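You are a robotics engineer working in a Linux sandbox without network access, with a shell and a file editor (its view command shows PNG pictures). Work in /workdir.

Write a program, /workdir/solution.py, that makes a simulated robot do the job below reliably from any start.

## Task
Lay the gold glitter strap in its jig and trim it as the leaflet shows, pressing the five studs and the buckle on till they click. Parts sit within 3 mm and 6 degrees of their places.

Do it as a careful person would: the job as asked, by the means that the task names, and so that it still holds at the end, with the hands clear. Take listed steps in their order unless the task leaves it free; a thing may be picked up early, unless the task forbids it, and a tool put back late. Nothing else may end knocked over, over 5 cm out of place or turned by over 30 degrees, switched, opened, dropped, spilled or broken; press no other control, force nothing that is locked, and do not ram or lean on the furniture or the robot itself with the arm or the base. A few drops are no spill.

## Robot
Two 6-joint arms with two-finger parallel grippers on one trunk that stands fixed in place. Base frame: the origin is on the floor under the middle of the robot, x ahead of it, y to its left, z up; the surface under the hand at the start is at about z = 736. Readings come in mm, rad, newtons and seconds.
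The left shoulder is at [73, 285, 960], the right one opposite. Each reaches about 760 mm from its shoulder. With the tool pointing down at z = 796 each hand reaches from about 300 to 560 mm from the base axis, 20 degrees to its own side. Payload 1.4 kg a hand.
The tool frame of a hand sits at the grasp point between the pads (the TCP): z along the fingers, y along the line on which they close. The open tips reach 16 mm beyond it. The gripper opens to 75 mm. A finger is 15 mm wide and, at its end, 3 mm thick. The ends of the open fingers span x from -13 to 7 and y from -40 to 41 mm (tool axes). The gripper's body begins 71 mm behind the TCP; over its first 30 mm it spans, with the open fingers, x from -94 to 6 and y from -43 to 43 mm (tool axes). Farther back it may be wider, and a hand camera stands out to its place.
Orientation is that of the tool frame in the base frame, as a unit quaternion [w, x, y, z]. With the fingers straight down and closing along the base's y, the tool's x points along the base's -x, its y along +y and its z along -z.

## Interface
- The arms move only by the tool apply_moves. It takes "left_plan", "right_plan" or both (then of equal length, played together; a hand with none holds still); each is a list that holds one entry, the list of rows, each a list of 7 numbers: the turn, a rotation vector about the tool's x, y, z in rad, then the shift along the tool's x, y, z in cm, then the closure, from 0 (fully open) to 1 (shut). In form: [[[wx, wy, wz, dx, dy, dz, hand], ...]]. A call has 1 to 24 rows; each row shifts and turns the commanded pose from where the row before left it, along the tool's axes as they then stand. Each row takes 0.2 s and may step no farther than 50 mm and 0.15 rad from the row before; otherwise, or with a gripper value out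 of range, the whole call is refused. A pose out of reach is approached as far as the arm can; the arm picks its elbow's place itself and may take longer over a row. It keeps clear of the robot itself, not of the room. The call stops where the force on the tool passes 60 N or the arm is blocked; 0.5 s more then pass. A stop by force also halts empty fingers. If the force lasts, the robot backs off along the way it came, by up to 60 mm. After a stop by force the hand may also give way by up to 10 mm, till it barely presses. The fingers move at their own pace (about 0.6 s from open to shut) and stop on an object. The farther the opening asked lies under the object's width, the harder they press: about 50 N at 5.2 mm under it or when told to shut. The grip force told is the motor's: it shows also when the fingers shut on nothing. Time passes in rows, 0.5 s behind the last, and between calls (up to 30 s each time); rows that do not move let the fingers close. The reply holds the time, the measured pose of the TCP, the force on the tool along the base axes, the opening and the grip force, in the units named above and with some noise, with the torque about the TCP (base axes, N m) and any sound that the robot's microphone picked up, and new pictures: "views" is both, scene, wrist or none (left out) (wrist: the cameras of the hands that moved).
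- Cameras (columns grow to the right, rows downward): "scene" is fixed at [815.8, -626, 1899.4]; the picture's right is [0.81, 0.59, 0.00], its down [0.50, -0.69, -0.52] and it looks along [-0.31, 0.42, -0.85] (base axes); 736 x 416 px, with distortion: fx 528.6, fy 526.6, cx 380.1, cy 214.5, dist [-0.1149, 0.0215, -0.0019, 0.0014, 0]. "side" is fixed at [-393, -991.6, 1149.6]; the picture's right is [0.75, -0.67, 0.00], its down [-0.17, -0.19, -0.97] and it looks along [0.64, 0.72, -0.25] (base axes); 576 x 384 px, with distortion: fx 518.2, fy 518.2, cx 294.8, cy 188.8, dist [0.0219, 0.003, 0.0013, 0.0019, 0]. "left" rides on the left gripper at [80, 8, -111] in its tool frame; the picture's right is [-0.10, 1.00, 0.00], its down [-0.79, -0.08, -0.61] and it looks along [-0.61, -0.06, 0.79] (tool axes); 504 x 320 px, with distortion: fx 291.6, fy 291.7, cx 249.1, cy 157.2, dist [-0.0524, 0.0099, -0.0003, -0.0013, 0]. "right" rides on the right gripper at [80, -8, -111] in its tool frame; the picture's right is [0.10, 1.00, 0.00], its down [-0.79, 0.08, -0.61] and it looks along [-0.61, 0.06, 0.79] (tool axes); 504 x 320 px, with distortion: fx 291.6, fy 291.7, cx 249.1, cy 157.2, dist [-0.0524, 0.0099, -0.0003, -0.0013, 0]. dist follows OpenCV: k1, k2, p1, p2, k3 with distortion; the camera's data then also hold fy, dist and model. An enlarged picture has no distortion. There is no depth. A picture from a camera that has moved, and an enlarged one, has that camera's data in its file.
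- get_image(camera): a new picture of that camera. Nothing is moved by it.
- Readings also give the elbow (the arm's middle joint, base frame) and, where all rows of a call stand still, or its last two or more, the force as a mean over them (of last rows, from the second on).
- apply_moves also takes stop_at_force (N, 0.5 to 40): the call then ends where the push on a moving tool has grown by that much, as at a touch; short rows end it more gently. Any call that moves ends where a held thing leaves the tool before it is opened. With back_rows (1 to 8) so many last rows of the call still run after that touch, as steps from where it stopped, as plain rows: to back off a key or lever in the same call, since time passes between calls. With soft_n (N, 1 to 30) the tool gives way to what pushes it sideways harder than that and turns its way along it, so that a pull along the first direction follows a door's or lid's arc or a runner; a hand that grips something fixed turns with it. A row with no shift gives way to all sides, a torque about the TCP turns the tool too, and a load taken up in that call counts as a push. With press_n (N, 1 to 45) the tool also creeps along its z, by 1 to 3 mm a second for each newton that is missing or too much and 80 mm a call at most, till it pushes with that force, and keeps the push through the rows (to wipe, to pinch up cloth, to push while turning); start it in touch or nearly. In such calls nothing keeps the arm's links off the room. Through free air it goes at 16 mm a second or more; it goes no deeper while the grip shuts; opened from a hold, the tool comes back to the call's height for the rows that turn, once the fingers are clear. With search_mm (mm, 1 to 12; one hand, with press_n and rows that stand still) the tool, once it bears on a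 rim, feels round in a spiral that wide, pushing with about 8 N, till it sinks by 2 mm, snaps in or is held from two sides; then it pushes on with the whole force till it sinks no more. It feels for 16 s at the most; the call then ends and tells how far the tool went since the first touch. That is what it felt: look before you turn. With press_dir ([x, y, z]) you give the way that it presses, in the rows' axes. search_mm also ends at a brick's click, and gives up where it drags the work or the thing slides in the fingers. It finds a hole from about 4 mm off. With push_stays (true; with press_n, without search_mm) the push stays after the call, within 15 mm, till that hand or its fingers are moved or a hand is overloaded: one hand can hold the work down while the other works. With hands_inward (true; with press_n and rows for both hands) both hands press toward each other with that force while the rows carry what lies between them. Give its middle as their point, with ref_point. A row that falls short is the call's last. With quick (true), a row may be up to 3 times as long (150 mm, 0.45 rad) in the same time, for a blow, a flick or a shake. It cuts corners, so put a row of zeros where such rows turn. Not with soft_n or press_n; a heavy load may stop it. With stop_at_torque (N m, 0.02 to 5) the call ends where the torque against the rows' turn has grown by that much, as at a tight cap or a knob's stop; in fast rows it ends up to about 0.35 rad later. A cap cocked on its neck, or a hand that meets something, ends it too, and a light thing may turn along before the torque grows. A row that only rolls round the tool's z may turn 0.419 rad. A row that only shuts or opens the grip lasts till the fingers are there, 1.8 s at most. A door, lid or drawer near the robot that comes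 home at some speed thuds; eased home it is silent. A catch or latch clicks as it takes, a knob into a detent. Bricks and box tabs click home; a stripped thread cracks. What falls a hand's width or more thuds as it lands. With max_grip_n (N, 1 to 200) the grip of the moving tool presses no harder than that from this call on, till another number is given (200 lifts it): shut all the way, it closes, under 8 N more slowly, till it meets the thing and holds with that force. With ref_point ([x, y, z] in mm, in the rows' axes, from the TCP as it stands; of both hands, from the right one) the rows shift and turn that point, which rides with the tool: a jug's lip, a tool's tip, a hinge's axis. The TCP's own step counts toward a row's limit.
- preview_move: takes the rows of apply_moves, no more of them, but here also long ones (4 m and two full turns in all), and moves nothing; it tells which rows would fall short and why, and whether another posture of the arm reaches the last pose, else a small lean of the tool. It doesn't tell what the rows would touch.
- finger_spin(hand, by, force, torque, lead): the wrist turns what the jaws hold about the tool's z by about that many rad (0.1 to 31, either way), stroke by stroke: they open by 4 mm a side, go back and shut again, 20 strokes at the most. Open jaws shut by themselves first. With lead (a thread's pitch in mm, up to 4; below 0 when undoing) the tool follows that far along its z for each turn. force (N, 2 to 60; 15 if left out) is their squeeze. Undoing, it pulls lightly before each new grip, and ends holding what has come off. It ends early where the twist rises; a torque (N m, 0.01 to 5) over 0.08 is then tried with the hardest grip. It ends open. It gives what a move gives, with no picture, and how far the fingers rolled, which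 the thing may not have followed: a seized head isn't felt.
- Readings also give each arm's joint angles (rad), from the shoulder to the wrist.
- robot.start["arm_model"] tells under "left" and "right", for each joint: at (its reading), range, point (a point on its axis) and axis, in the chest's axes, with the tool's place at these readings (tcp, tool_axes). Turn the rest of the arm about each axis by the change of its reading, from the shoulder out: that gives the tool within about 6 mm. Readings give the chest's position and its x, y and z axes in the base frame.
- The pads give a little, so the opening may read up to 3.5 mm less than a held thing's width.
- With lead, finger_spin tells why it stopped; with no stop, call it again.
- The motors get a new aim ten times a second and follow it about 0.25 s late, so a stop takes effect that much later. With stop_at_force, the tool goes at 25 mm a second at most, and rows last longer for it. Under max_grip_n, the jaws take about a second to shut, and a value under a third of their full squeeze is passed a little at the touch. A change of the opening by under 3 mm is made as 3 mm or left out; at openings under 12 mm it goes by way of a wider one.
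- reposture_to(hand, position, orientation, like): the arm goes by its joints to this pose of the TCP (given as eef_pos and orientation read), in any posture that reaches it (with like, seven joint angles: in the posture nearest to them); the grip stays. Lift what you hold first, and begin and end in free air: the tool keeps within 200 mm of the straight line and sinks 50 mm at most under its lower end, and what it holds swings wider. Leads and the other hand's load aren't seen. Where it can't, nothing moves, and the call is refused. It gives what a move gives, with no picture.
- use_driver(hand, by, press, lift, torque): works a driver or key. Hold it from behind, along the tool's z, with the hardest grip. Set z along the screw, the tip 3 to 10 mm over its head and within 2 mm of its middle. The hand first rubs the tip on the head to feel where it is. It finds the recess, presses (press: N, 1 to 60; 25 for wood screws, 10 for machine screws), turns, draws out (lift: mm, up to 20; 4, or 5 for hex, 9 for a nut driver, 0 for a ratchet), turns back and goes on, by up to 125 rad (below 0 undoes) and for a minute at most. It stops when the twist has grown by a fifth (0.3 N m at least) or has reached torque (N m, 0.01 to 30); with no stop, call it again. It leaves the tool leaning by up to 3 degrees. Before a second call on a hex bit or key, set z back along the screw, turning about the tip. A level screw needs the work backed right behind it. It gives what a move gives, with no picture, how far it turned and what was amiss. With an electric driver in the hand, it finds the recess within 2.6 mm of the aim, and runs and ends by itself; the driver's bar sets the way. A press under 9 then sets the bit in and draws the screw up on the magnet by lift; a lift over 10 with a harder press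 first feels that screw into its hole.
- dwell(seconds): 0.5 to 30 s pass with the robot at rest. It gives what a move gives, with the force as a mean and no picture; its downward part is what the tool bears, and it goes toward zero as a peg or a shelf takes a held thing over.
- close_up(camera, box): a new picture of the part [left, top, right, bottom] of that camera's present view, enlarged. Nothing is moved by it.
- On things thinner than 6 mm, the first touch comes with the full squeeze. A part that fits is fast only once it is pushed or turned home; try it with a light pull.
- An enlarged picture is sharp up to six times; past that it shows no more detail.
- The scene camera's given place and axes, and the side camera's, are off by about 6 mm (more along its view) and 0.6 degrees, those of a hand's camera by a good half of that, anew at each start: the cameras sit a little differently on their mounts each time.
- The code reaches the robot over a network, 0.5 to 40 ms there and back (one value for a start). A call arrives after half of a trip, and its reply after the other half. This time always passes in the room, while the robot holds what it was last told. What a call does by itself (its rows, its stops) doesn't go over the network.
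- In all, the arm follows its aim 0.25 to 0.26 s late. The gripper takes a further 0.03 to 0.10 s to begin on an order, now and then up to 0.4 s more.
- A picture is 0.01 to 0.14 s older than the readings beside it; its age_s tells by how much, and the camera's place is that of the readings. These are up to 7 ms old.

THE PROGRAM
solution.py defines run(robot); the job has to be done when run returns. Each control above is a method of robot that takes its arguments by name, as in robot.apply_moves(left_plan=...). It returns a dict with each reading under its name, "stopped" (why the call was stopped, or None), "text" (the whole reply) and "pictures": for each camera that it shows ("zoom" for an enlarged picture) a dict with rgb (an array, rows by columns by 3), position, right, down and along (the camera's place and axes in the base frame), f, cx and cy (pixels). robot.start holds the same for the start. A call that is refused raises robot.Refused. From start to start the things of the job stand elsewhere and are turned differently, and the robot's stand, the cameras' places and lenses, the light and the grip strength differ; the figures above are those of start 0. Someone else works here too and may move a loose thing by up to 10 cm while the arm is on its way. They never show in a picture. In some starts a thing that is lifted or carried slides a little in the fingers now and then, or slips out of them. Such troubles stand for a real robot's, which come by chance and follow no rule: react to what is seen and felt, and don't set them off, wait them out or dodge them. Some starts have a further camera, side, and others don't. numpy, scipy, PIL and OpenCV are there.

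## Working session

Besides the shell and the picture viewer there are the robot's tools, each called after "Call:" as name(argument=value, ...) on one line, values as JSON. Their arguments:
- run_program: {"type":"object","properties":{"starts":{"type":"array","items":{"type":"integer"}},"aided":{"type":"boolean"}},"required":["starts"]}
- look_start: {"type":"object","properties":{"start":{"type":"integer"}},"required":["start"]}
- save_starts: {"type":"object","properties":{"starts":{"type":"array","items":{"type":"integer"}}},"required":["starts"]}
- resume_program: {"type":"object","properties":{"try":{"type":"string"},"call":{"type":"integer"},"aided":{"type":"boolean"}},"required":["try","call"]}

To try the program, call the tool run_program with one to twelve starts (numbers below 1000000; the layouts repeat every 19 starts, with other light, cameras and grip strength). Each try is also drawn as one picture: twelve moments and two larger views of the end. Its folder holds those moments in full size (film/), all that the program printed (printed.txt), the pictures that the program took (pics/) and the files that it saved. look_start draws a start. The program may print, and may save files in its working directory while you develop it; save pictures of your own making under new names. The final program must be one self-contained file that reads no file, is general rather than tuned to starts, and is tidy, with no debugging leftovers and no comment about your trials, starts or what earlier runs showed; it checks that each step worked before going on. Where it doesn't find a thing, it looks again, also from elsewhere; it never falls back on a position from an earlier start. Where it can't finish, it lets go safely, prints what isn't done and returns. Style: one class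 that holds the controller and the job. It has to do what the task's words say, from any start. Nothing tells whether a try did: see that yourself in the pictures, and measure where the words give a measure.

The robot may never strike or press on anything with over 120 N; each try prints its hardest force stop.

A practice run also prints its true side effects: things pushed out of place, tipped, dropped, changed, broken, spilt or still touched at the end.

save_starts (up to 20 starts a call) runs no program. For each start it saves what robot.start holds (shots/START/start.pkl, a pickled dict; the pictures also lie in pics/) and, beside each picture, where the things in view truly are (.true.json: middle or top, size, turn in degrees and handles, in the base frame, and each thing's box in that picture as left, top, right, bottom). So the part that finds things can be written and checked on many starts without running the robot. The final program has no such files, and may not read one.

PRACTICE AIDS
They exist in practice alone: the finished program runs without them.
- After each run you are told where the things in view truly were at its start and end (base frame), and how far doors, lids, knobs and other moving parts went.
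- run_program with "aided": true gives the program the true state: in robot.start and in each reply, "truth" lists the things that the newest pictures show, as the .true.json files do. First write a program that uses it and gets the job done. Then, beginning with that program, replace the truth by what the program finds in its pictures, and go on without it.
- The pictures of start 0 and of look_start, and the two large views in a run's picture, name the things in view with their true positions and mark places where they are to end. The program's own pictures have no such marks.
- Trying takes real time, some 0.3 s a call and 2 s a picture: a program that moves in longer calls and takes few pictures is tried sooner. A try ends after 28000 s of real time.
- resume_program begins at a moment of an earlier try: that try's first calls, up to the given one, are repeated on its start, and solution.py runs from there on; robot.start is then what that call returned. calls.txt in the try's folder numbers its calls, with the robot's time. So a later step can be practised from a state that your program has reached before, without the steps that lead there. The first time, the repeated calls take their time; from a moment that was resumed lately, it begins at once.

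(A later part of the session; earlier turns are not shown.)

```bash
cd /workdir && ls -la . src dev && wc -l src/*.py
```

```text
.:
total 100
drwxr-xr-x  9 agent agent  4096 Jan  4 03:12 .
drwxr-xr-x 22 root  root   4096 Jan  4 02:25 ..
drwxr-xr-x  2 agent agent  4096 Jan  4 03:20 bak
drwxr-xr-x  2 agent agent  4096 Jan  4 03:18 dev
drwxr-xr-x  2 agent agent  4096 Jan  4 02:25 pics
drwxr-xr-x 38 agent agent  4096 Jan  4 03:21 runs
drwxr-xr-x 41 agent agent  4096 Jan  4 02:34 shots
-rw-r--r--  1 agent agent 57483 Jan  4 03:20 solution.py
drwxr-xr-x  2 agent agent  4096 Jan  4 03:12 src
drwxr-xr-x  3 agent agent  4096 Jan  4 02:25 start0

dev:
total 13628
drwxr-xr-x 2 agent agent    4096 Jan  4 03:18 .
drwxr-xr-x 9 agent agent    4096 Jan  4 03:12 ..
-rw-r--r-- 1 agent agent 2305449 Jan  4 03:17 a.png
-rw-r--r-- 1 agent agent  147239 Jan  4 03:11 b.png
-rw-r--r-- 1 agent agent    1902 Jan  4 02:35 base1.py
-rw-r--r-- 1 agent agent    2022 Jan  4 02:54 base2.py
-rw-r--r-- 1 agent agent     815 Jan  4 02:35 cam.py
-rw-r--r-- 1 agent agent    1402 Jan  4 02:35 e1.py
-rw-r--r-- 1 agent agent    1624 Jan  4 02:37 e2.py
-rw-r--r-- 1 agent agent    1033 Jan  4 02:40 e3.py
-rw-r--r-- 1 agent agent    1858 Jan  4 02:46 e4.py
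-rw-r--r-- 1 agent agent     966 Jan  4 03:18 e5.py
-rw-r--r-- 1 agent agent     644 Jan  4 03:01 e6.py
-rw-r--r-- 1 agent agent   36937 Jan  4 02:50 fits.pkl
-rw-r--r-- 1 agent agent    6028 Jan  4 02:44 geo.py
-rw-r--r-- 1 agent agent    3477 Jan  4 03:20 hooks.py
-rw-r--r-- 1 agent agent    3200 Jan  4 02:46 jigs.pkl
-rw-r--r-- 1 agent agent    3409 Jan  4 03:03 jigs2.pkl
-rw-r--r-- 1 agent agent    1271 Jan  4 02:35 kin.py
-rw-r--r-- 1 agent agent 2148023 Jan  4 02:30 leaf.png
-rw-r--r-- 1 agent agent 1210135 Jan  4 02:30 leafb.png
-rw-r--r-- 1 agent agent     505 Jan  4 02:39 lib.py
-rw-r--r-- 1 agent agent 2617781 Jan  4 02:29 m0.png
-rw-r--r-- 1 agent agent 2709435 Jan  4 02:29 m1.png
-rw-r--r-- 1 agent agent 2590819 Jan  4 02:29 m2.png
-rw-r--r-- 1 agent agent     168 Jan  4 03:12 mk.sh
-rw-r--r-- 1 agent agent     919 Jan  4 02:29 mosaic.py
-rw-r--r-- 1 agent agent    1960 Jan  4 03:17 replay.py
-rw-r--r-- 1 agent agent     736 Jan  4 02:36 sheet.py
-rw-r--r-- 1 agent agent     450 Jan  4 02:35 t1.py
-rw-r--r-- 1 agent agent     373 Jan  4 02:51 t10.py
-rw-r--r-- 1 agent agent    1121 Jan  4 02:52 t11.py
-rw-r--r-- 1 agent agent    1481 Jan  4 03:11 t12.py
-rw-r--r-- 1 agent agent     450 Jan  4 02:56 t13.py
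-rw-r--r-- 1 agent agent    1386 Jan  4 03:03 t14.py
-rw-r--r-- 1 agent agent    1338 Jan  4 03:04 t15.py
-rw-r--r-- 1 agent agent    2605 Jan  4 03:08 t16.py
-rw-r--r-- 1 agent agent     894 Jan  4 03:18 t17.py
-rw-r--r-- 1 agent agent     818 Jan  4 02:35 t2.py
-rw-r--r-- 1 agent agent     311 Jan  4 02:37 t3.py
-rw-r--r-- 1 agent agent    1281 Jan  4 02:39 t4.py
-rw-r--r-- 1 agent agent     865 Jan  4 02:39 t5.py
-rw-r--r-- 1 agent agent    2296 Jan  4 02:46 t6.py
-rw-r--r-- 1 agent agent    1083 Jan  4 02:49 t7.py
-rw-r--r-- 1 agent agent    1480 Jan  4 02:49 t8.py
-rw-r--r-- 1 agent agent    1643 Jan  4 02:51 t9.py
-rw-r--r-- 1 agent agent     916 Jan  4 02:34 truth.py
-rw-r--r-- 1 agent agent     235 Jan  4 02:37 util.py
-rw-r--r-- 1 agent agent     876 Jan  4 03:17 wrap.py

src:
total 76
drwxr-xr-x 2 agent agent  4096 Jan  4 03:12 .
drwxr-xr-x 9 agent agent  4096 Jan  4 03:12 ..
-rw-r--r-- 1 agent agent  3234 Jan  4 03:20 a_head.py
-rw-r--r-- 1 agent agent  8105 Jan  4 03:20 b_shapes.py
-rw-r--r-- 1 agent agent  9104 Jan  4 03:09 c_vision.py
-rw-r--r-- 1 agent agent  4901 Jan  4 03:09 d_find.py
-rw-r--r-- 1 agent agent  2235 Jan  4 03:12 e_arm.py
-rw-r--r-- 1 agent agent  3352 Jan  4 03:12 f_kinds.py
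-rw-r--r-- 1 agent agent 25676 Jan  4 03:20 g_job.py
   85 src/a_head.py
  163 src/b_shapes.py
  170 src/c_vision.py
   92 src/d_find.py
   46 src/e_arm.py
   58 src/f_kinds.py
  473 src/g_job.py
 1087 total
```

```bash
cd /workdir && cat src/a_head.py src/b_shapes.py
```

```text
"""Lay the glitter strap in its jig and trim it as the leaflet shows.

Lengths are in mm, angles in rad, forces in N. A pose is a 4 x 4 matrix in the base frame.
"""
from itertools import product
from types import SimpleNamespace as Record

import cv2
import numpy as np
from numpy.linalg import inv, norm
from scipy import ndimage
from scipy.optimize import least_squares
from scipy.spatial import ConvexHull
from scipy.spatial.transform import Rotation

DEG = np.pi / 180
UP = np.array([0.0, 0.0, 1.0])
PLAN_PIXEL = 0.7                                 # size of a pixel in a plan of the table

# The work at its nominal size; one measured factor scales all of it.
BED = 22.0                                       # top of the jig's bed
STRAP_TOP, SHORT_TOP, TALL_TOP = 4.5, 11.5, 27.5  # top of the strap, its short posts, its tall post
POSTS = np.array([(14, 0), (-26, 0), (54, 0), (-50, 0), (78, 0), (-88, -11), (-88, 11)], float)

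# The robot. Joints: swing, shoulder, elbow, wrist pitch, wrist sway, roll.
JOINT_LOW = np.array([-1.6, -1.4, 0.5, -1.4, -1.0, -1.98])
JOINT_HIGH = np.array([1.6, 1.8, 2.85, 1.48, 1.0, 1.98])
JOINT_EASE = np.array([0.1, 0.1, 0.5, 0.15, 0.6, 0.2])  # nearer than this to a limit, a joint works worse
JOINT_STIFFNESS = np.array([80e3, 80e3, 80e3, 10e3, 10e3, 10e3])  # N mm per rad
UPPER_ARM, FOREARM, FOREARM_RISE = 264.0, np.hypot(245, 60), np.arctan2(60, 245)
WRIST_DROP, WRIST_IN_TOOL = 74.0, np.array([-44.0, 0.0, -166.3])
FINGERS_DOWN = np.diag([-1.0, 1.0, -1.0])
FINGER_FRONT = 7.0
OPEN = 75.0
BETWEEN_TIPS = np.array([0.0, 0.0, 10.0])
TUCKED = np.array([(0, 0.3, 1.6, 1.0, 0, 0), (0, -0.15, 2.1, 1.2, 0, 0)])  # the arm drawn up, and drawn in
LIFT = 45.0                                      # height from which the hand comes down on a thing
TABLE = 739.0                                    # rough height of the table, till it is measured
TABLE_TOP = (-460, -220), (420, 300)             # the part of it that is searched, in the jig's frame
FINGER = ((16, -8, 2.8), (-5, -23, 6.5), (-58, -94, 31), (-72, -94, 31))  # z, back, thickness


# ---------------------------------------------------------------- poses

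def pose(place=(0, 0, 0), turn=(0, 0, 0)):
    """The pose with this place and rotation vector."""
    out = np.eye(4)
    out[:3, :3] = cv2.Rodrigues(np.array(turn, float))[0]
    out[:3, 3] = place
    return out


def apply(frame, points):
    return np.asarray(points, float) @ frame[:3, :3].T + frame[:3, 3]


def nudged(frame, twist):
    """The pose shifted by twist[:3] and turned about its own place by twist[3:]."""
    out = pose(frame[:3, 3] + twist[:3], twist[3:6])
    out[:3, :3] = out[:3, :3] @ frame[:3, :3]
    return out


def twist_between(first, second):
    """The twist that nudges the first pose into the second."""
    turn = Rotation.from_matrix(second[:3, :3] @ first[:3, :3].T).as_rotvec()
    return np.r_[second[:3, 3] - first[:3, 3], turn]


def raised(frame, height):
    return pose(height * UP) @ frame


def heading(frame):
    return np.arctan2(frame[1, 0], frame[0, 0])


def lean(frame):
    return np.arccos(np.clip(frame[2, 2], -1, 1))


def unit(vectors):
    return vectors / np.maximum(norm(vectors, axis=-1, keepdims=True), 1e-12)


# ---------------------------------------------------------------- shapes of the things

def circle(radius, z, at=(0, 0), count=24):
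    angle = np.arange(count) * 2 * np.pi / count
    return np.c_[at[0] + radius * np.cos(angle), at[1] + radius * np.sin(angle), np.full(count, z)]


def lathe(profile, at=(0, 0), count=24):
    """Corners of a round body with this (radius, height) profile."""
    return np.vstack([circle(radius, z, at, count) for radius, z in profile])


def block(xs, ys, zs, bevel=0.0):
    corners = np.array(list(product(xs, ys, zs)), float)
    inward = -bevel * np.sign(corners - corners.mean(0))
    return np.vstack([corners + inward * (1 - axis) for axis in np.eye(3)])


def solids_of(clouds):
    """The face planes of the convex hulls of some point clouds."""
    planes = [np.unique(ConvexHull(cloud).equations.round(5), axis=0) for cloud in clouds]
    return Record(planes=np.vstack(planes), first=np.cumsum([0] + [len(p) for p in planes[:-1]]))


def outside(solids, points):
    """About how far each point lies outside the nearest solid."""
    heights = points @ solids.planes[:, :3].T + solids.planes[:, 3]
    return np.maximum.reduceat(heights, solids.first, axis=1).min(1)


def hidden(solids, points, eye):
    """Whether a solid stands between each point and the eye."""
    heights = points @ solids.planes[:, :3].T + solids.planes[:, 3] + 0.05
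    slopes = (eye - points) @ solids.planes[:, :3].T + 1e-9
    crossing = -heights / slopes
    enters = np.maximum.reduceat(np.where(slopes < 0, crossing, 0), solids.first, axis=1)
    leaves = np.minimum.reduceat(np.where(slopes > 0, crossing, 1), solids.first, axis=1)
    return (np.maximum(enters, 0) < np.minimum(leaves, 1)).any(1)


def edge_samples(start, end, normals, drawn, spacing):
    """Rows of place, direction, the two face normals, 'always shows' and length, along an edge."""
    length = norm(end - start)
    count = max(1, round(length / spacing))
    return [np.r_[start + (end - start) * (i + 0.5) / count, (end - start) / length, *normals,
                  drawn, length / count] for i in range(count)]


def make_shape(bodies, lines=(), spacing=1.0, creases=False):
    """A thing as a camera sees it: the outlines of its bodies, and closed lines on its top.

    Each body is a list of convex point clouds that are fused.
    """
    rows = []
    for body in bodies:
        for index, cloud in enumerate(body):
            hull = ConvexHull(cloud)
            normals, found = hull.equations[:, :3], []
            for face, neighbours in enumerate(hull.neighbors):
                for corner, other in enumerate(neighbours):
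                    if face < other and normals[face] @ normals[other] < 0.9999:
                        ends = cloud[np.delete(hull.simplices[face], corner)]
                        drawn = creases and normals[face] @ normals[other] < 0.85
                        found += edge_samples(*ends, normals[[face, other]], drawn, spacing)
            found = np.array(found)
            if len(body) > 1:
                found = found[outside(solids_of(body[:index] + body[index + 1:]), found[:, :3]) > 0.02]
            rows += list(found)
    for line in lines:
        for ends in zip(line, np.roll(line, 1, axis=0)):
            rows += edge_samples(*ends, (UP, UP), 1, spacing)
    rows = np.array(rows)
    clouds = [cloud for body in bodies for cloud in body]
    return Record(points=rows[:, :3], along=rows[:, 3:6], faces=rows[:, 6:12].reshape(-1, 2, 3),
                  drawn=rows[:, 12] > 0, length=rows[:, 13], solids=solids_of(clouds), clouds=clouds)


def jig_shape():
    """The jig: origin under its middle, x from the blue stop toward the strap's round end."""
    pins = [(x, side * y) for x, y in ((-108, 25), (66, 25), (109, 18.1)) for side in (-1, 1)]
    clouds = [block((-135, 135), (-40, 40), (0, 10), 1.1), block((-116, 111.7), (-14.6, 14.6), (10, BED)),
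              block((-128, -116), (-24, 24), (10, 26), 1.0)]
    clouds += [block((side * 135, side * 156.5), (-11.8, 11.8), (0, 2.3)) for side in (-1, 1)]
    clouds += [lathe([(4, 10), (4, 24), (2, 26)], at, 16) for at in pins]
    return make_shape([[cloud] for cloud in clouds], spacing=2)


def rest_shape():
    """The wooden rest beside the jig: a bar between two cross pieces."""
    clouds = [block((-30, 30), (y - 6, y + 6), (0, 16)) for y in (-70, 70)]
    return make_shape([[cloud] for cloud in clouds + [block((-8, 8), (-64, 64), (0, 6))]], spacing=3)


def leaflet_shape():
    """The leaning leaflet on its foot plate: origin under the middle of its lower edge."""
    board = apply(pose(turn=(-30 * DEG, 0, 0)), block((-210, 210), (-3, 0), (0, 304)))
    return make_shape([[board], [block((-210, 210), (0, 190), (0, 3))]], spacing=6)


def strap_shape():
    """The strap with its posts and their dark washers: origin under its middle."""
    angle = np.linspace(-90, 90, 11) * DEG
    rim = np.r_[np.c_[85 + 30 * np.cos(angle), 20 * np.sin(angle)], [(-115, 20), (-115, -20)]]
    clouds = [np.array([(x * (1 - inset / 115), y * (1 - inset / 20), z)
                        for x, y in rim for z, inset in ((0, 0), (3.3, 0), (STRAP_TOP, 0.9))])]
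    clouds += [lathe([(2.5, STRAP_TOP), (2.5, top - 1), (1.5, top)], at, 12)
               for at, top in zip(POSTS, [TALL_TOP] + [SHORT_TOP] * 6)]
    washers = [circle(5.1, STRAP_TOP + 0.1, at) for at in POSTS]
    return make_shape([[cloud] for cloud in clouds], washers, 1.5)


def ring_shape(radius):
    petal = 0.355 * radius
    profile = [(petal, 0), (petal, 6.5), (petal - 1.5, 8)]
    petals = [lathe(profile, at[:2], 20) for at in circle(0.65 * radius, 0, count=6)]
    return make_shape([petals + [lathe([(0.6 * radius, 0), (0.6 * radius, 8)])]],
                      [circle(4.7, 8)], creases=True)


def stud_shape(head):
    return make_shape([[lathe([(7.5, 0), (7.5, 8)], count=36)], [lathe(head)]], spacing=0.7, creases=True)


def buckle_shape():
    rim = [lathe([(6, 0), (6, 6.8), (4.8, 8)], at, 16) for at in product((-11, 11), (-17, 17))]
    slot = np.array([(5.1, -18, 8), (12.4, -18, 8), (12.4, 18, 8), (5.1, 18, 8)])
    holes = [circle(3.9, 8, (0, y)) for y in (-11, 11)]
    return make_shape([[np.vstack(rim)]], holes + [slot, slot * (-1, 1, 1)], creases=True)


def finger_clouds(gap, levels=FINGER):
    """The two fingers at this opening, as convex slices in the tool frame."""
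    return [np.array([(x, side * (gap / 2 + y), z) for z, back, thick in pair
                      for x in (back, FINGER_FRONT) for y in (0.3, thick)])
            for side in (-1, 1) for pair in zip(levels, levels[1:])]


def hand_balls(gap):
    """Centres and radii of balls that stand for the hand, in the tool frame."""
    levels, balls = np.array(FINGER, float)[::-1], []
    for z in (16, 13, 9, 4, -2, -10, -20, -35, -58):
        back, thick = (np.interp(z, levels[:, 0], levels[:, column]) for column in (1, 2))
        balls += [(x, side * (gap + thick) / 2, z, thick / 2)
                  for x in np.linspace(back + thick / 2, FINGER_FRONT - thick / 2, 5) for side in (-1, 1)]
    balls += [(x, y, z, 22) for x, y, z in product((-78, -44, -10), (-30, 0, 30), (-88, -125))]
    balls += [(85, 0, -120, 36), (40, 0, -125, 25), (-44, 0, -170, 50), (-44, 0, -235, 55)]
    return np.array(balls)[:, :3], np.array(balls)[:, 3]


def clearance(clouds, centres, radii, enough):
    """How far each set of balls keeps from the table and from these convex clouds, up to enough."""
    room = np.minimum(centres[..., 2] - radii + 6, enough)
    radii = np.broadcast_to(radii, room.shape)
    low, high = centres - (radii + enough)[..., None], centres + (radii + enough)[..., None]
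    lowest, highest = low.reshape(-1, 3).min(0), high.reshape(-1, 3).max(0)
    for cloud in clouds:
        if (highest > cloud.min(0)).all() and (lowest < cloud.max(0)).all():
            near = ((high > cloud.min(0)) & (low < cloud.max(0))).all(-1)
            if near.any():
                room[near] = np.minimum(room[near], outside(solids_of([cloud]), centres[near]) - radii[near])
    return room.min(-1)
```

```bash
cd /workdir && cat src/c_vision.py src/d_find.py
```

```text
# ---------------------------------------------------------------- fitting shapes to pictures

def make_view(picture, camera):
    """An undistorted picture with the pose of its camera."""
    tones = np.log(picture["rgb"].astype(np.float32) + 30)
    grey = tones.mean(2, keepdims=True)
    return Record(rgb=picture["rgb"], camera=camera, f=picture["f"],
                  middle=np.array([picture["cx"], picture["cy"]]),
                  size=np.array(picture["rgb"].shape[1::-1]),
                  tones=grey + 3 * (tones - grey), cover=np.zeros(tones.shape[:2], np.uint8))


def camera_of(picture):
    axes = np.array([picture["right"], picture["down"], picture["along"]]).T
    return pose(picture["position"], Rotation.from_matrix(axes).as_rotvec())


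def project(view, points):
    seen = apply(inv(view.camera), points)
    return view.middle + view.f * seen[..., :2] / np.maximum(seen[..., 2:], 1)


def on_level(view, pixels, z):
    """Where the rays through these pixels meet the height z."""
    flat = (np.asarray(pixels, float) - view.middle) / view.f
    rays = np.concatenate([flat, np.ones_like(flat[..., :1])], -1) @ view.camera[:3, :3].T
    return view.camera[:3, 3] + rays * (z - view.camera[2, 3]) / np.minimum(rays[..., 2:], -1e-3)


def sample(image, pixels):
    pixels = np.clip(pixels, -9, 9999).astype(np.float32)
    return cv2.remap(image, pixels[..., 0], pixels[..., 1], cv2.INTER_LINEAR, None, cv2.BORDER_REPLICATE)


def plan_view(views, low, high, pixel):
    """The table between two corners, put together from views of one place as if seen straight down."""
    eye = views[0].camera[:3, 3]
    xs, ys = np.arange(low[0], high[0], pixel), np.arange(high[1], low[1], -pixel)
    ground = np.dstack([*np.meshgrid(xs, ys), np.zeros((len(ys), len(xs)))])
    rgb, cover = np.zeros(ground.shape, np.uint8), np.ones(ground.shape[:2], np.uint8)
    for view in views:
        pixels = project(view, ground)
        shown = in_sight(view, pixels, 1)
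        rgb[shown], cover[shown] = sample(view.rgb, pixels)[shown], 0
    plan = make_view(dict(rgb=rgb, f=eye[2] / pixel, cx=(eye[0] - xs[0]) / pixel, cy=(ys[0] - eye[1]) / pixel),
                     pose(eye, (np.pi, 0, 0)))
    plan.cover = cover
    return plan


def in_sight(view, pixels, border=3):
    """Whether pixels lie in the picture and aren't covered by the fingers or what they hold."""
    nearest = np.clip(pixels, border, view.size - 1 - border)
    index = nearest.round().astype(int)
    return (nearest == pixels).all(-1) & (view.cover[index[..., 1], index[..., 0]] == 0)


def cover(view, clouds, margin):
    """Mark what these convex point clouds hide in a view, and a margin round it."""
    for cloud in clouds:
        rim = cv2.convexHull(np.clip(project(view, cloud), -3e4, 3e4).astype(np.int32))
        width = 2 * margin * view.f / norm(cloud - view.camera[:3, 3], axis=1).mean()
        cv2.fillConvexPoly(view.cover, rim, 1)
        cv2.polylines(view.cover, [rim], True, 1, int(width) + 1)


def outline(view, shape, frame, scale, most=500):
    """The edge points of a shape that show in a view, with their pixels and normals."""
    eye = apply(inv(frame), view.camera[:3, 3]) / scale
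    facing = np.einsum("nkj,nj->nk", shape.faces, eye - shape.points) > 0
    index = np.flatnonzero((facing[:, 0] != facing[:, 1]) | (shape.drawn & facing[:, 0]))
    whole = shape.length[index].sum()
    index = index[in_sight(view, project(view, apply(frame, scale * shape.points[index])))]
    share = shape.length[index].sum() / whole
    index = index[::len(index) // most + 1]
    if len(index):
        index = index[~hidden(shape.solids, shape.points[index], eye)]
    points = scale * shape.points[index]
    pixels = project(view, apply(frame, points))
    along = unit(project(view, apply(frame, points + 0.01 * shape.along[index])) - pixels)
    weight = np.sqrt(shape.length[index])
    sector = (np.angle(along @ (1, 1j)) * 12 / np.pi).round().astype(int) % 12
    crowd = ndimage.convolve1d(np.bincount(sector, weight, 12), (0.5, 1, 0.5), mode="wrap")
    weight = weight / (0.3 + crowd[sector] / (crowd.mean() + 1e-9))  # long edges mustn't outvote the rest
    return Record(points=points, pixels=pixels, along=along, across=along[:, ::-1] * (1, -1),
                  weight=weight, share=share)


def edge_field(view, shrink):
    """The direction of the edge at each pixel of the shrunk picture, as a doubled angle."""
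    tones = cv2.GaussianBlur(view.tones, (0, 0), max(1.0, 0.7 * shrink))
    grid = np.dstack(np.meshgrid(*[np.arange(0, side, shrink) for side in view.size]))
    down, right = np.gradient(sample(tones, grid), axis=(0, 1))
    slope = right + 1j * down
    field = (slope ** 2).sum(2) / ((np.abs(slope) ** 2).sum(2) + 0.05 ** 2)
    return (field * in_sight(view, grid, 0)).astype(np.complex64)


def search(view, shape, guesses, scale, reach, grain):
    """Slide each guessed pose across the view, by up to reach; the poses, best first."""
    distance = norm(guesses[0][:3, 3] - view.camera[:3, 3])
    per_mm = view.f / max(apply(inv(view.camera), guesses[0][:3, 3])[2], 0.6 * distance)
    shrink = max(1.0, grain * per_mm)
    span = int(np.ceil(reach * per_mm / shrink))
    windows = np.lib.stride_tricks.sliding_window_view(
        np.pad(edge_field(view, shrink), span + 1), (2 * span + 1,) * 2)
    found = []
    for guess in guesses:
        edge = outline(view, shape, guess, scale, 250)
        if len(edge.points) < 15:
            continue
        cells = (edge.pixels / shrink).round().astype(int) + 1
        wanted = np.conj(edge.across @ (1, 1j)) ** 2 * edge.weight / edge.weight.sum()
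        scores = np.tensordot(wanted.astype(np.complex64), windows[cells[:, 1], cells[:, 0]], 1).real
        shift = (np.array(np.unravel_index(scores.argmax(), scores.shape))[::-1] - span) * shrink
        depth = np.median(apply(inv(view.camera) @ guess, edge.points)[:, 2])
        found.append((scores.max(), pose(view.camera[:3, :2] @ shift * depth / view.f) @ guess))
    return [frame for _, frame in sorted(found, key=lambda entry: -entry[0])]


def nearest_edges(view, edge, span):
    """For each outline point, the offset of the likeliest edge across it, and how clear that is."""
    steps = np.arange(-span - 2, span + 3)
    lines = edge.pixels[:, None] + steps[:, None] * edge.across[:, None]
    strips = [sample(view.tones, lines + k * edge.along[:, None]) for k in range(-3, 4)]
    slope = norm(ndimage.gaussian_filter1d(np.mean(strips, 0), 1.0, axis=1, order=1), axis=2)
    askew = norm(ndimage.gaussian_filter1d(sum(strips[4:]) - sum(strips[:3]), 1.0, axis=1), axis=2) / 12
    before, here, after = slope[:, 1:-3], slope[:, 2:-2], slope[:, 3:-1]
    clear = here ** 2 / (here ** 2 + (3 * askew[:, 2:-2]) ** 2 + 0.03 ** 2) * (here >= before) * (here > after)
    best = (clear * np.sqrt(here) * np.exp(-(steps[2:-2] / span) ** 2)).argmax(1)
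    before, here, after, clear = (a[np.arange(len(best)), best] for a in (before, here, after, clear))
    return best - span + np.clip(0.5 * (after - before) / (2 * here - before - after + 1e-9), -1, 1), clear


def refine(views, shape, frame, scale, prior, spread, grain):
    """Fit a pose to the edges in the views; it is held to the prior within spread (mm, rad)."""
    fit = Record(frame=frame, quality=0.0, share=0.0, doubt=np.diag(np.square(spread)))
    stiffness = np.diag(1 / np.square(spread))
    for width in grain * np.array([3, 3, 2, 2, 1.4, 1, 1, 0.7, 0.7]):
        normal, pull = stiffness.copy(), stiffness @ twist_between(frame, prior)
        met = total = share = 0
        for view in views:
            edge = outline(view, shape, frame, scale)
            if len(edge.points) < 15:
                continue
            points = apply(frame, edge.points)
            depth = apply(inv(view.camera), points)[:, 2]
            span = max(2, round(width * view.f / np.median(depth)))
            offset, clear = nearest_edges(view, edge, span)
            sideways = ((edge.pixels - view.middle) * edge.across).sum(1)
            shift = np.c_[view.f * edge.across, -sideways] / depth[:, None] @ view.camera[:3, :3].T
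            rows = np.c_[shift, np.cross(points - frame[:3, 3], shift)]
            weight = edge.weight * clear / (1 + (offset / (0.45 * span)) ** 2) ** 2
            normal += 0.3 * rows.T @ (rows * weight[:, None])
            pull += 0.3 * rows.T @ (weight * offset)
            met, total, share = met + weight.sum(), total + edge.weight.sum(), share + edge.share
        if not total:
            break
        frame = nudged(frame, np.linalg.solve(normal, pull))
        fit = Record(frame=frame, quality=met / total, share=share, doubt=inv(normal))
    return fit


def locate(views, shape, guesses, scale, reach, spread, grain, tries=3):
    """The best fit of a shape near any of the guessed poses."""
    found = search(views[0], shape, guesses, scale, reach, grain)[:tries] or guesses[:1]
    fits = [refine(views, shape, frame, scale, frame, spread, grain) for frame in found]
    return max(fits, key=lambda fit: fit.quality)


# ---------------------------------------------------------------- finding things

def level_poses(places, yaws):
    return [pose(place, yaw * DEG * UP) for place in places for yaw in yaws]


def tints(plan):
    """Lightness, redness and yellowness of each pixel, counted from those of the table."""
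    red, green, blue = np.log(cv2.blur(plan.rgb, (3, 3)).astype(np.float32) + 30).transpose(2, 0, 1)
    tint = np.dstack([(red + green + blue) / 3, red - green, green - blue])
    table = (plan.cover == 0) & (np.abs(tint[..., 1] + 0.08) < 0.12) & (np.abs(tint[..., 2] - 0.16) < 0.15)
    return tint - np.median(tint[table if table.any() else ~table][::7], 0)


def roughness(plan, size):
    """How strongly the lightness changes within about so many pixels."""
    grey = cv2.GaussianBlur(plan.tones.mean(2), (0, 0), 0.7)
    return np.abs(grey - cv2.medianBlur(grey, 5)) if size < 3 else np.abs(grey - cv2.blur(grey, (size, size)))


def has_tint(tint, kind):
    return ((tint > kind.tint[:, 0]) & (tint < kind.tint[:, 1])).all(-1)


def peaks(image, size, count):
    """The pixels of the highest local maxima of an image that is smoothed over this size."""
    small = cv2.GaussianBlur(cv2.blur(image.astype(np.float32), (3, 3))[::3, ::3], (0, 0), size / 3)
    rows, columns = np.nonzero((small == ndimage.maximum_filter(small, int(size) | 3))
                               & (small > max(0.03, 0.15 * small.max())))
    return 3 * np.c_[columns, rows][np.argsort(-small[rows, columns])[:count]]


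def spot_jig(plan, slack):
    """The fits of the jig, at its nominal size, with its stop on any blue patch."""
    red, green, blue = plan.rgb.astype(float).transpose(2, 0, 1)
    eye, shape, fits = plan.camera[:3, 3], jig_shape(), []
    for pixel in peaks((blue > 1.5 * red) & (blue > 1.15 * green) & (blue > 50), 6, 400):
        stop = on_level(plan, pixel, BED)
        ring = sample(plan.rgb, project(plan, stop + circle(50, -12, count=72))[None])[0].astype(float)
        if (ring[:, 0] > 1.25 * ring[:, 2]).mean() < 0.06 or (ring[:, 1] > ring[:, 2]).mean() < 0.6:
            continue  # neither the wooden plate nor the table lies round it
        guesses = level_poses([eye + (stop - eye) * depth for depth in (1, 0.95, 1.05)], range(0, 360, 2))
        fits.append(locate([plan], shape, [guess @ pose((122, 0, -BED)) for guess in guesses], 1, 10,
                           (40, 40, 40, slack, slack, 0.1), 2, 4))
    return fits


def spot_strap(plan, kind, scale):
    """The fits of the strap to the largest patches of gold glitter."""
    glitter = has_tint(tints(plan), kind) * (plan.cover == 0) * np.minimum(roughness(plan, 1), 0.02)
    glitter = cv2.GaussianBlur(glitter, (0, 0), 7 / PLAN_PIXEL)
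    patches = ndimage.label(glitter > 0.6 * glitter.max())[0]
    fits = []
    for label in 1 + np.argsort(-np.bincount(patches.ravel())[1:])[:2]:
        pixels = np.argwhere(patches == label)[:, ::-1]
        if len(pixels) * PLAN_PIXEL ** 2 < 1200:
            continue
        axis = np.linalg.eigh(np.cov(pixels.T))[1][:, -1]
        unseen = np.clip(230 * scale - np.ptp(pixels @ axis) * PLAN_PIXEL, 0, 120)
        ends = pixels.mean(0) + np.outer((-115, 115), axis) / PLAN_PIXEL
        for square_end, round_end in (ends, ends[::-1]):
            guesses = []
            for heights in ((6, 6), (20, 20), (6, 20), (20, 6), (6, 38), (38, 6)):
                first, last = map(on_level, (plan, plan), (square_end, round_end), heights)
                x, y, z = unit(last - first)
                guesses += [pose((first + last) / 2, (np.arctan2(y, x) + yaw * DEG) * UP) @ pose(turn=(0, -z, 0))
                            @ pose(turn=(roll * DEG, 0, 0)) @ pose(-STRAP_TOP * UP)
                            for yaw in (0, -1.5, 1.5, -3, 3) for roll in (0, -17, 17, -34, 34)]
            fits.append(locate([plan], kind.shape, guesses, scale, 15 + unseen / 2,
                               (20, 20, 10, 0.2, 0.08, 0.1), 1.6, 6))
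    return fits


def spot_small(plan, kind, scale):
    """The fits of a ring, stud or buckle to the patches that have its colour."""
    tinted = has_tint(tints(plan), kind) & (plan.cover == 0)
    edges = cv2.blur(roughness(plan, 9), (7, 7)) > 0.025
    fits = []
    for pixel in peaks(tinted & edges, 0.6 * kind.radius / PLAN_PIXEL, 8):
        place = on_level(plan, pixel, 9) * (1, 1, 0)
        fit = locate([plan], kind.shape, level_poses([place], np.arange(0, 360 / kind.symmetry, 10)), scale,
                     kind.radius, (9, 9, 3, 0.03, 0.03, 0.3), 0.9)
        fit.quality *= tinted_share(plan, tinted, kind, fit.frame, scale) ** 0.5 * min(1, 1.5 * fit.share)
        fits.append(fit)
    return fits


def tinted_share(view, tinted, kind, frame, scale):
    """The share of a part's top that has its colour."""
    return sample(tinted.astype(np.float32), project(view, apply(frame, scale * kind.skin))[None]).mean()
```

```bash
cd /workdir && cat src/e_arm.py src/f_kinds.py
```

```text
# ---------------------------------------------------------------- the arms

def arm_chain(side, joints):
    """Shoulder, elbow and wrist pitch joint, and the tool's pose, at these joint angles."""
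    swing, shoulder, elbow, pitch, sway, roll = joints
    frame, places = pose((60, side * 300, 960), swing * UP) @ pose((20, 0, 0), (0, shoulder, 0)), []
    for step in (pose((0, 0, UPPER_ARM), (0, elbow - FOREARM_RISE, 0)),
                 pose((0, 0, FOREARM), (0, pitch + FOREARM_RISE - np.pi, 0)),
                 pose((0, 0, -WRIST_DROP), (sway, 0, 0)) @ pose(turn=roll * UP)):
        places.append(frame[:3, 3])
        frame = frame @ step
    frame[:3, :3] = frame[:3, :3] @ FINGERS_DOWN
    return np.array(places), frame @ pose(-WRIST_IN_TOOL)


def tool_at(side, joints):
    return arm_chain(side, joints)[1]


def joints_at(side, tools):
    """The joint angles for one tool pose or many; out of reach, the elbow is straight."""
    wrist = tools[..., :3, :3] @ WRIST_IN_TOOL + tools[..., :3, 3] - (60, side * 300, 960)
    swing = np.arctan2(wrist[..., 1], wrist[..., 0])
    turn = Rotation.from_rotvec(-swing[..., None] * UP) * Rotation.from_matrix(tools[..., :3, :3] @ FINGERS_DOWN)
    dip, sway, roll = turn.as_euler("YXZ").T
    out = np.hypot(wrist[..., 0], wrist[..., 1]) - 20 + WRIST_DROP * np.sin(dip)
    up = wrist[..., 2] + WRIST_DROP * np.cos(dip)
    bend = np.arccos(np.clip((out ** 2 + up ** 2 - UPPER_ARM ** 2 - FOREARM ** 2) / (2 * UPPER_ARM * FOREARM), -1, 1))
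    shoulder = np.arctan2(out, up) - np.arctan2(FOREARM * np.sin(bend), UPPER_ARM + FOREARM * np.cos(bend))
    elbow = bend + FOREARM_RISE
    return np.stack([swing, shoulder, elbow, dip + np.pi - shoulder - elbow, sway, roll], -1)


def jacobian(side, joints):
    """The tool's twist for a unit turn of each joint, as columns."""
    here = tool_at(side, joints)
    return np.array([twist_between(here, tool_at(side, joints + step)) for step in 1e-4 * np.eye(6)]).T * 1e4


def hand_pose(place, yaw, tilt=0.0):
    """Fingers down and closing across the heading yaw, their tips swung out along it by tilt."""
    out = pose(place, yaw * UP) @ pose(turn=(0, -tilt, 0))
    out[:3, :3] = out[:3, :3] @ FINGERS_DOWN
    return out


# ---------------------------------------------------------------- the kinds of parts

def make_kind(shape, radius, symmetry, widths, tint, skin, grip_at=(0, 0, 1.8)):
    """A kind of part. widths: its width between the jaws for each yaw of the hand, in degrees."""
    return Record(shape=shape, radius=radius, symmetry=symmetry, widths=widths, tint=np.array(tint),
                  skin=skin, grip_at=np.array(grip_at, float))


def make_parts():
    """The parts in the leaflet's order, with their seats and how far they slide down into them."""
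    def ring(radius, tint):
        return make_kind(ring_shape(radius), radius, 6, {0: 1.84 * radius}, tint, circle(0.6 * radius, 8))

    def stud(head, tint):
        return make_kind(stud_shape(head), 7.5, 36, {0: 15}, tint, circle(4.5, 11.5))

    jewel = [(6.9, 8), (6.4, 10.4), (3.7, 13)]
    strap = make_kind(strap_shape(), 115, 1, dict.fromkeys(range(0, 360, 10), 5),
                      [(-0.8, 0.7), (0.02, 0.4), (0.05, 2)], None, (*POSTS[0], 10))
    white = ring(23, [(0.05, 2), (-0.06, 0.18), (-0.32, -0.02)])
    pink = ring(16, [(-0.15, 2), (0.17, 0.65), (-0.55, -0.08)])
    yellow = stud([(7.25, 8), (6.4, 10.6), (4.2, 12.8)], [(-0.5, 2), (-0.02, 0.3), (0.3, 3)])
    teal = stud(jewel, [(-0.9, 0.4), (-3, -0.25), (-0.4, 0.15)])
    red = stud(jewel, [(-1.1, -0.08), (0.55, 3), (-0.6, 0.1)])
    buckle = make_kind(buckle_shape(), 26, 2, {0: 46, 90: 34}, [(-0.4, 2), (-0.06, 0.2), (-0.32, -0.02)],
                       np.array(list(product((-14.5, 14.5), range(-15, 16, 5), [8]))))
    steps = [("strap", strap, (0, 0, BED), 0, 4),
             ("large white ring", white, (*POSTS[0], STRAP_TOP), 0, 23),
             ("small pink ring", pink, (*POSTS[0], STRAP_TOP + 8), 30, 15),
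             ("yellow stud", yellow, (*POSTS[0], STRAP_TOP + 16), 0, 7),
             ("first teal stud", teal, (*POSTS[1], STRAP_TOP), 0, 7),
             ("second teal stud", teal, (*POSTS[2], STRAP_TOP), 0, 7),
             ("first red stud", red, (*POSTS[3], STRAP_TOP), 0, 7),
             ("second red stud", red, (*POSTS[4], STRAP_TOP), 0, 7),
             ("buckle", buckle, (*POSTS[5:].mean(0), STRAP_TOP), 0, 7)]
    return [Record(name=name, kind=kind, place=np.array(place, float), yaw=yaw * DEG, slide=slide,
                   clicks=index > 2, frame=None, seated=False)
            for index, (name, kind, place, yaw, slide) in enumerate(steps)]


def grips_on(kind, scale):
    """The ways to hold a part: the tool's pose in the part's frame, for each turn that looks alike."""
    grips = []
    for (yaw, width), tilt, shift in product(kind.widths.items(), (0, -10, -20, 10, 20, 30, 40),
                                             (0, -4, 4) if kind.radius < 10 else (0,)):
        on_pad = np.array([-0.5 + 0.12 * tilt + shift, 0, 16])
        lowest = np.array([FINGER_FRONT if tilt > 0 else FINGER[0][1], 0, 16])
        tool = hand_pose((0, 0, 0), 0, tilt * DEG)
        tool[:3, 3] = -apply(tool, on_pad)[0], 0, -apply(tool, lowest)[2]
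        tools = [pose(scale * kind.grip_at, yaw * DEG * UP) @ turn @ tool for turn in like_turns(kind)]
        grips.append(Record(tools=np.array(tools), width=scale * width, cost=abs(shift) / 4))
    return grips


def like_turns(kind):
    return np.array(level_poses([(0, 0, 0)], np.arange(kind.symmetry) * 360 / kind.symmetry))
```

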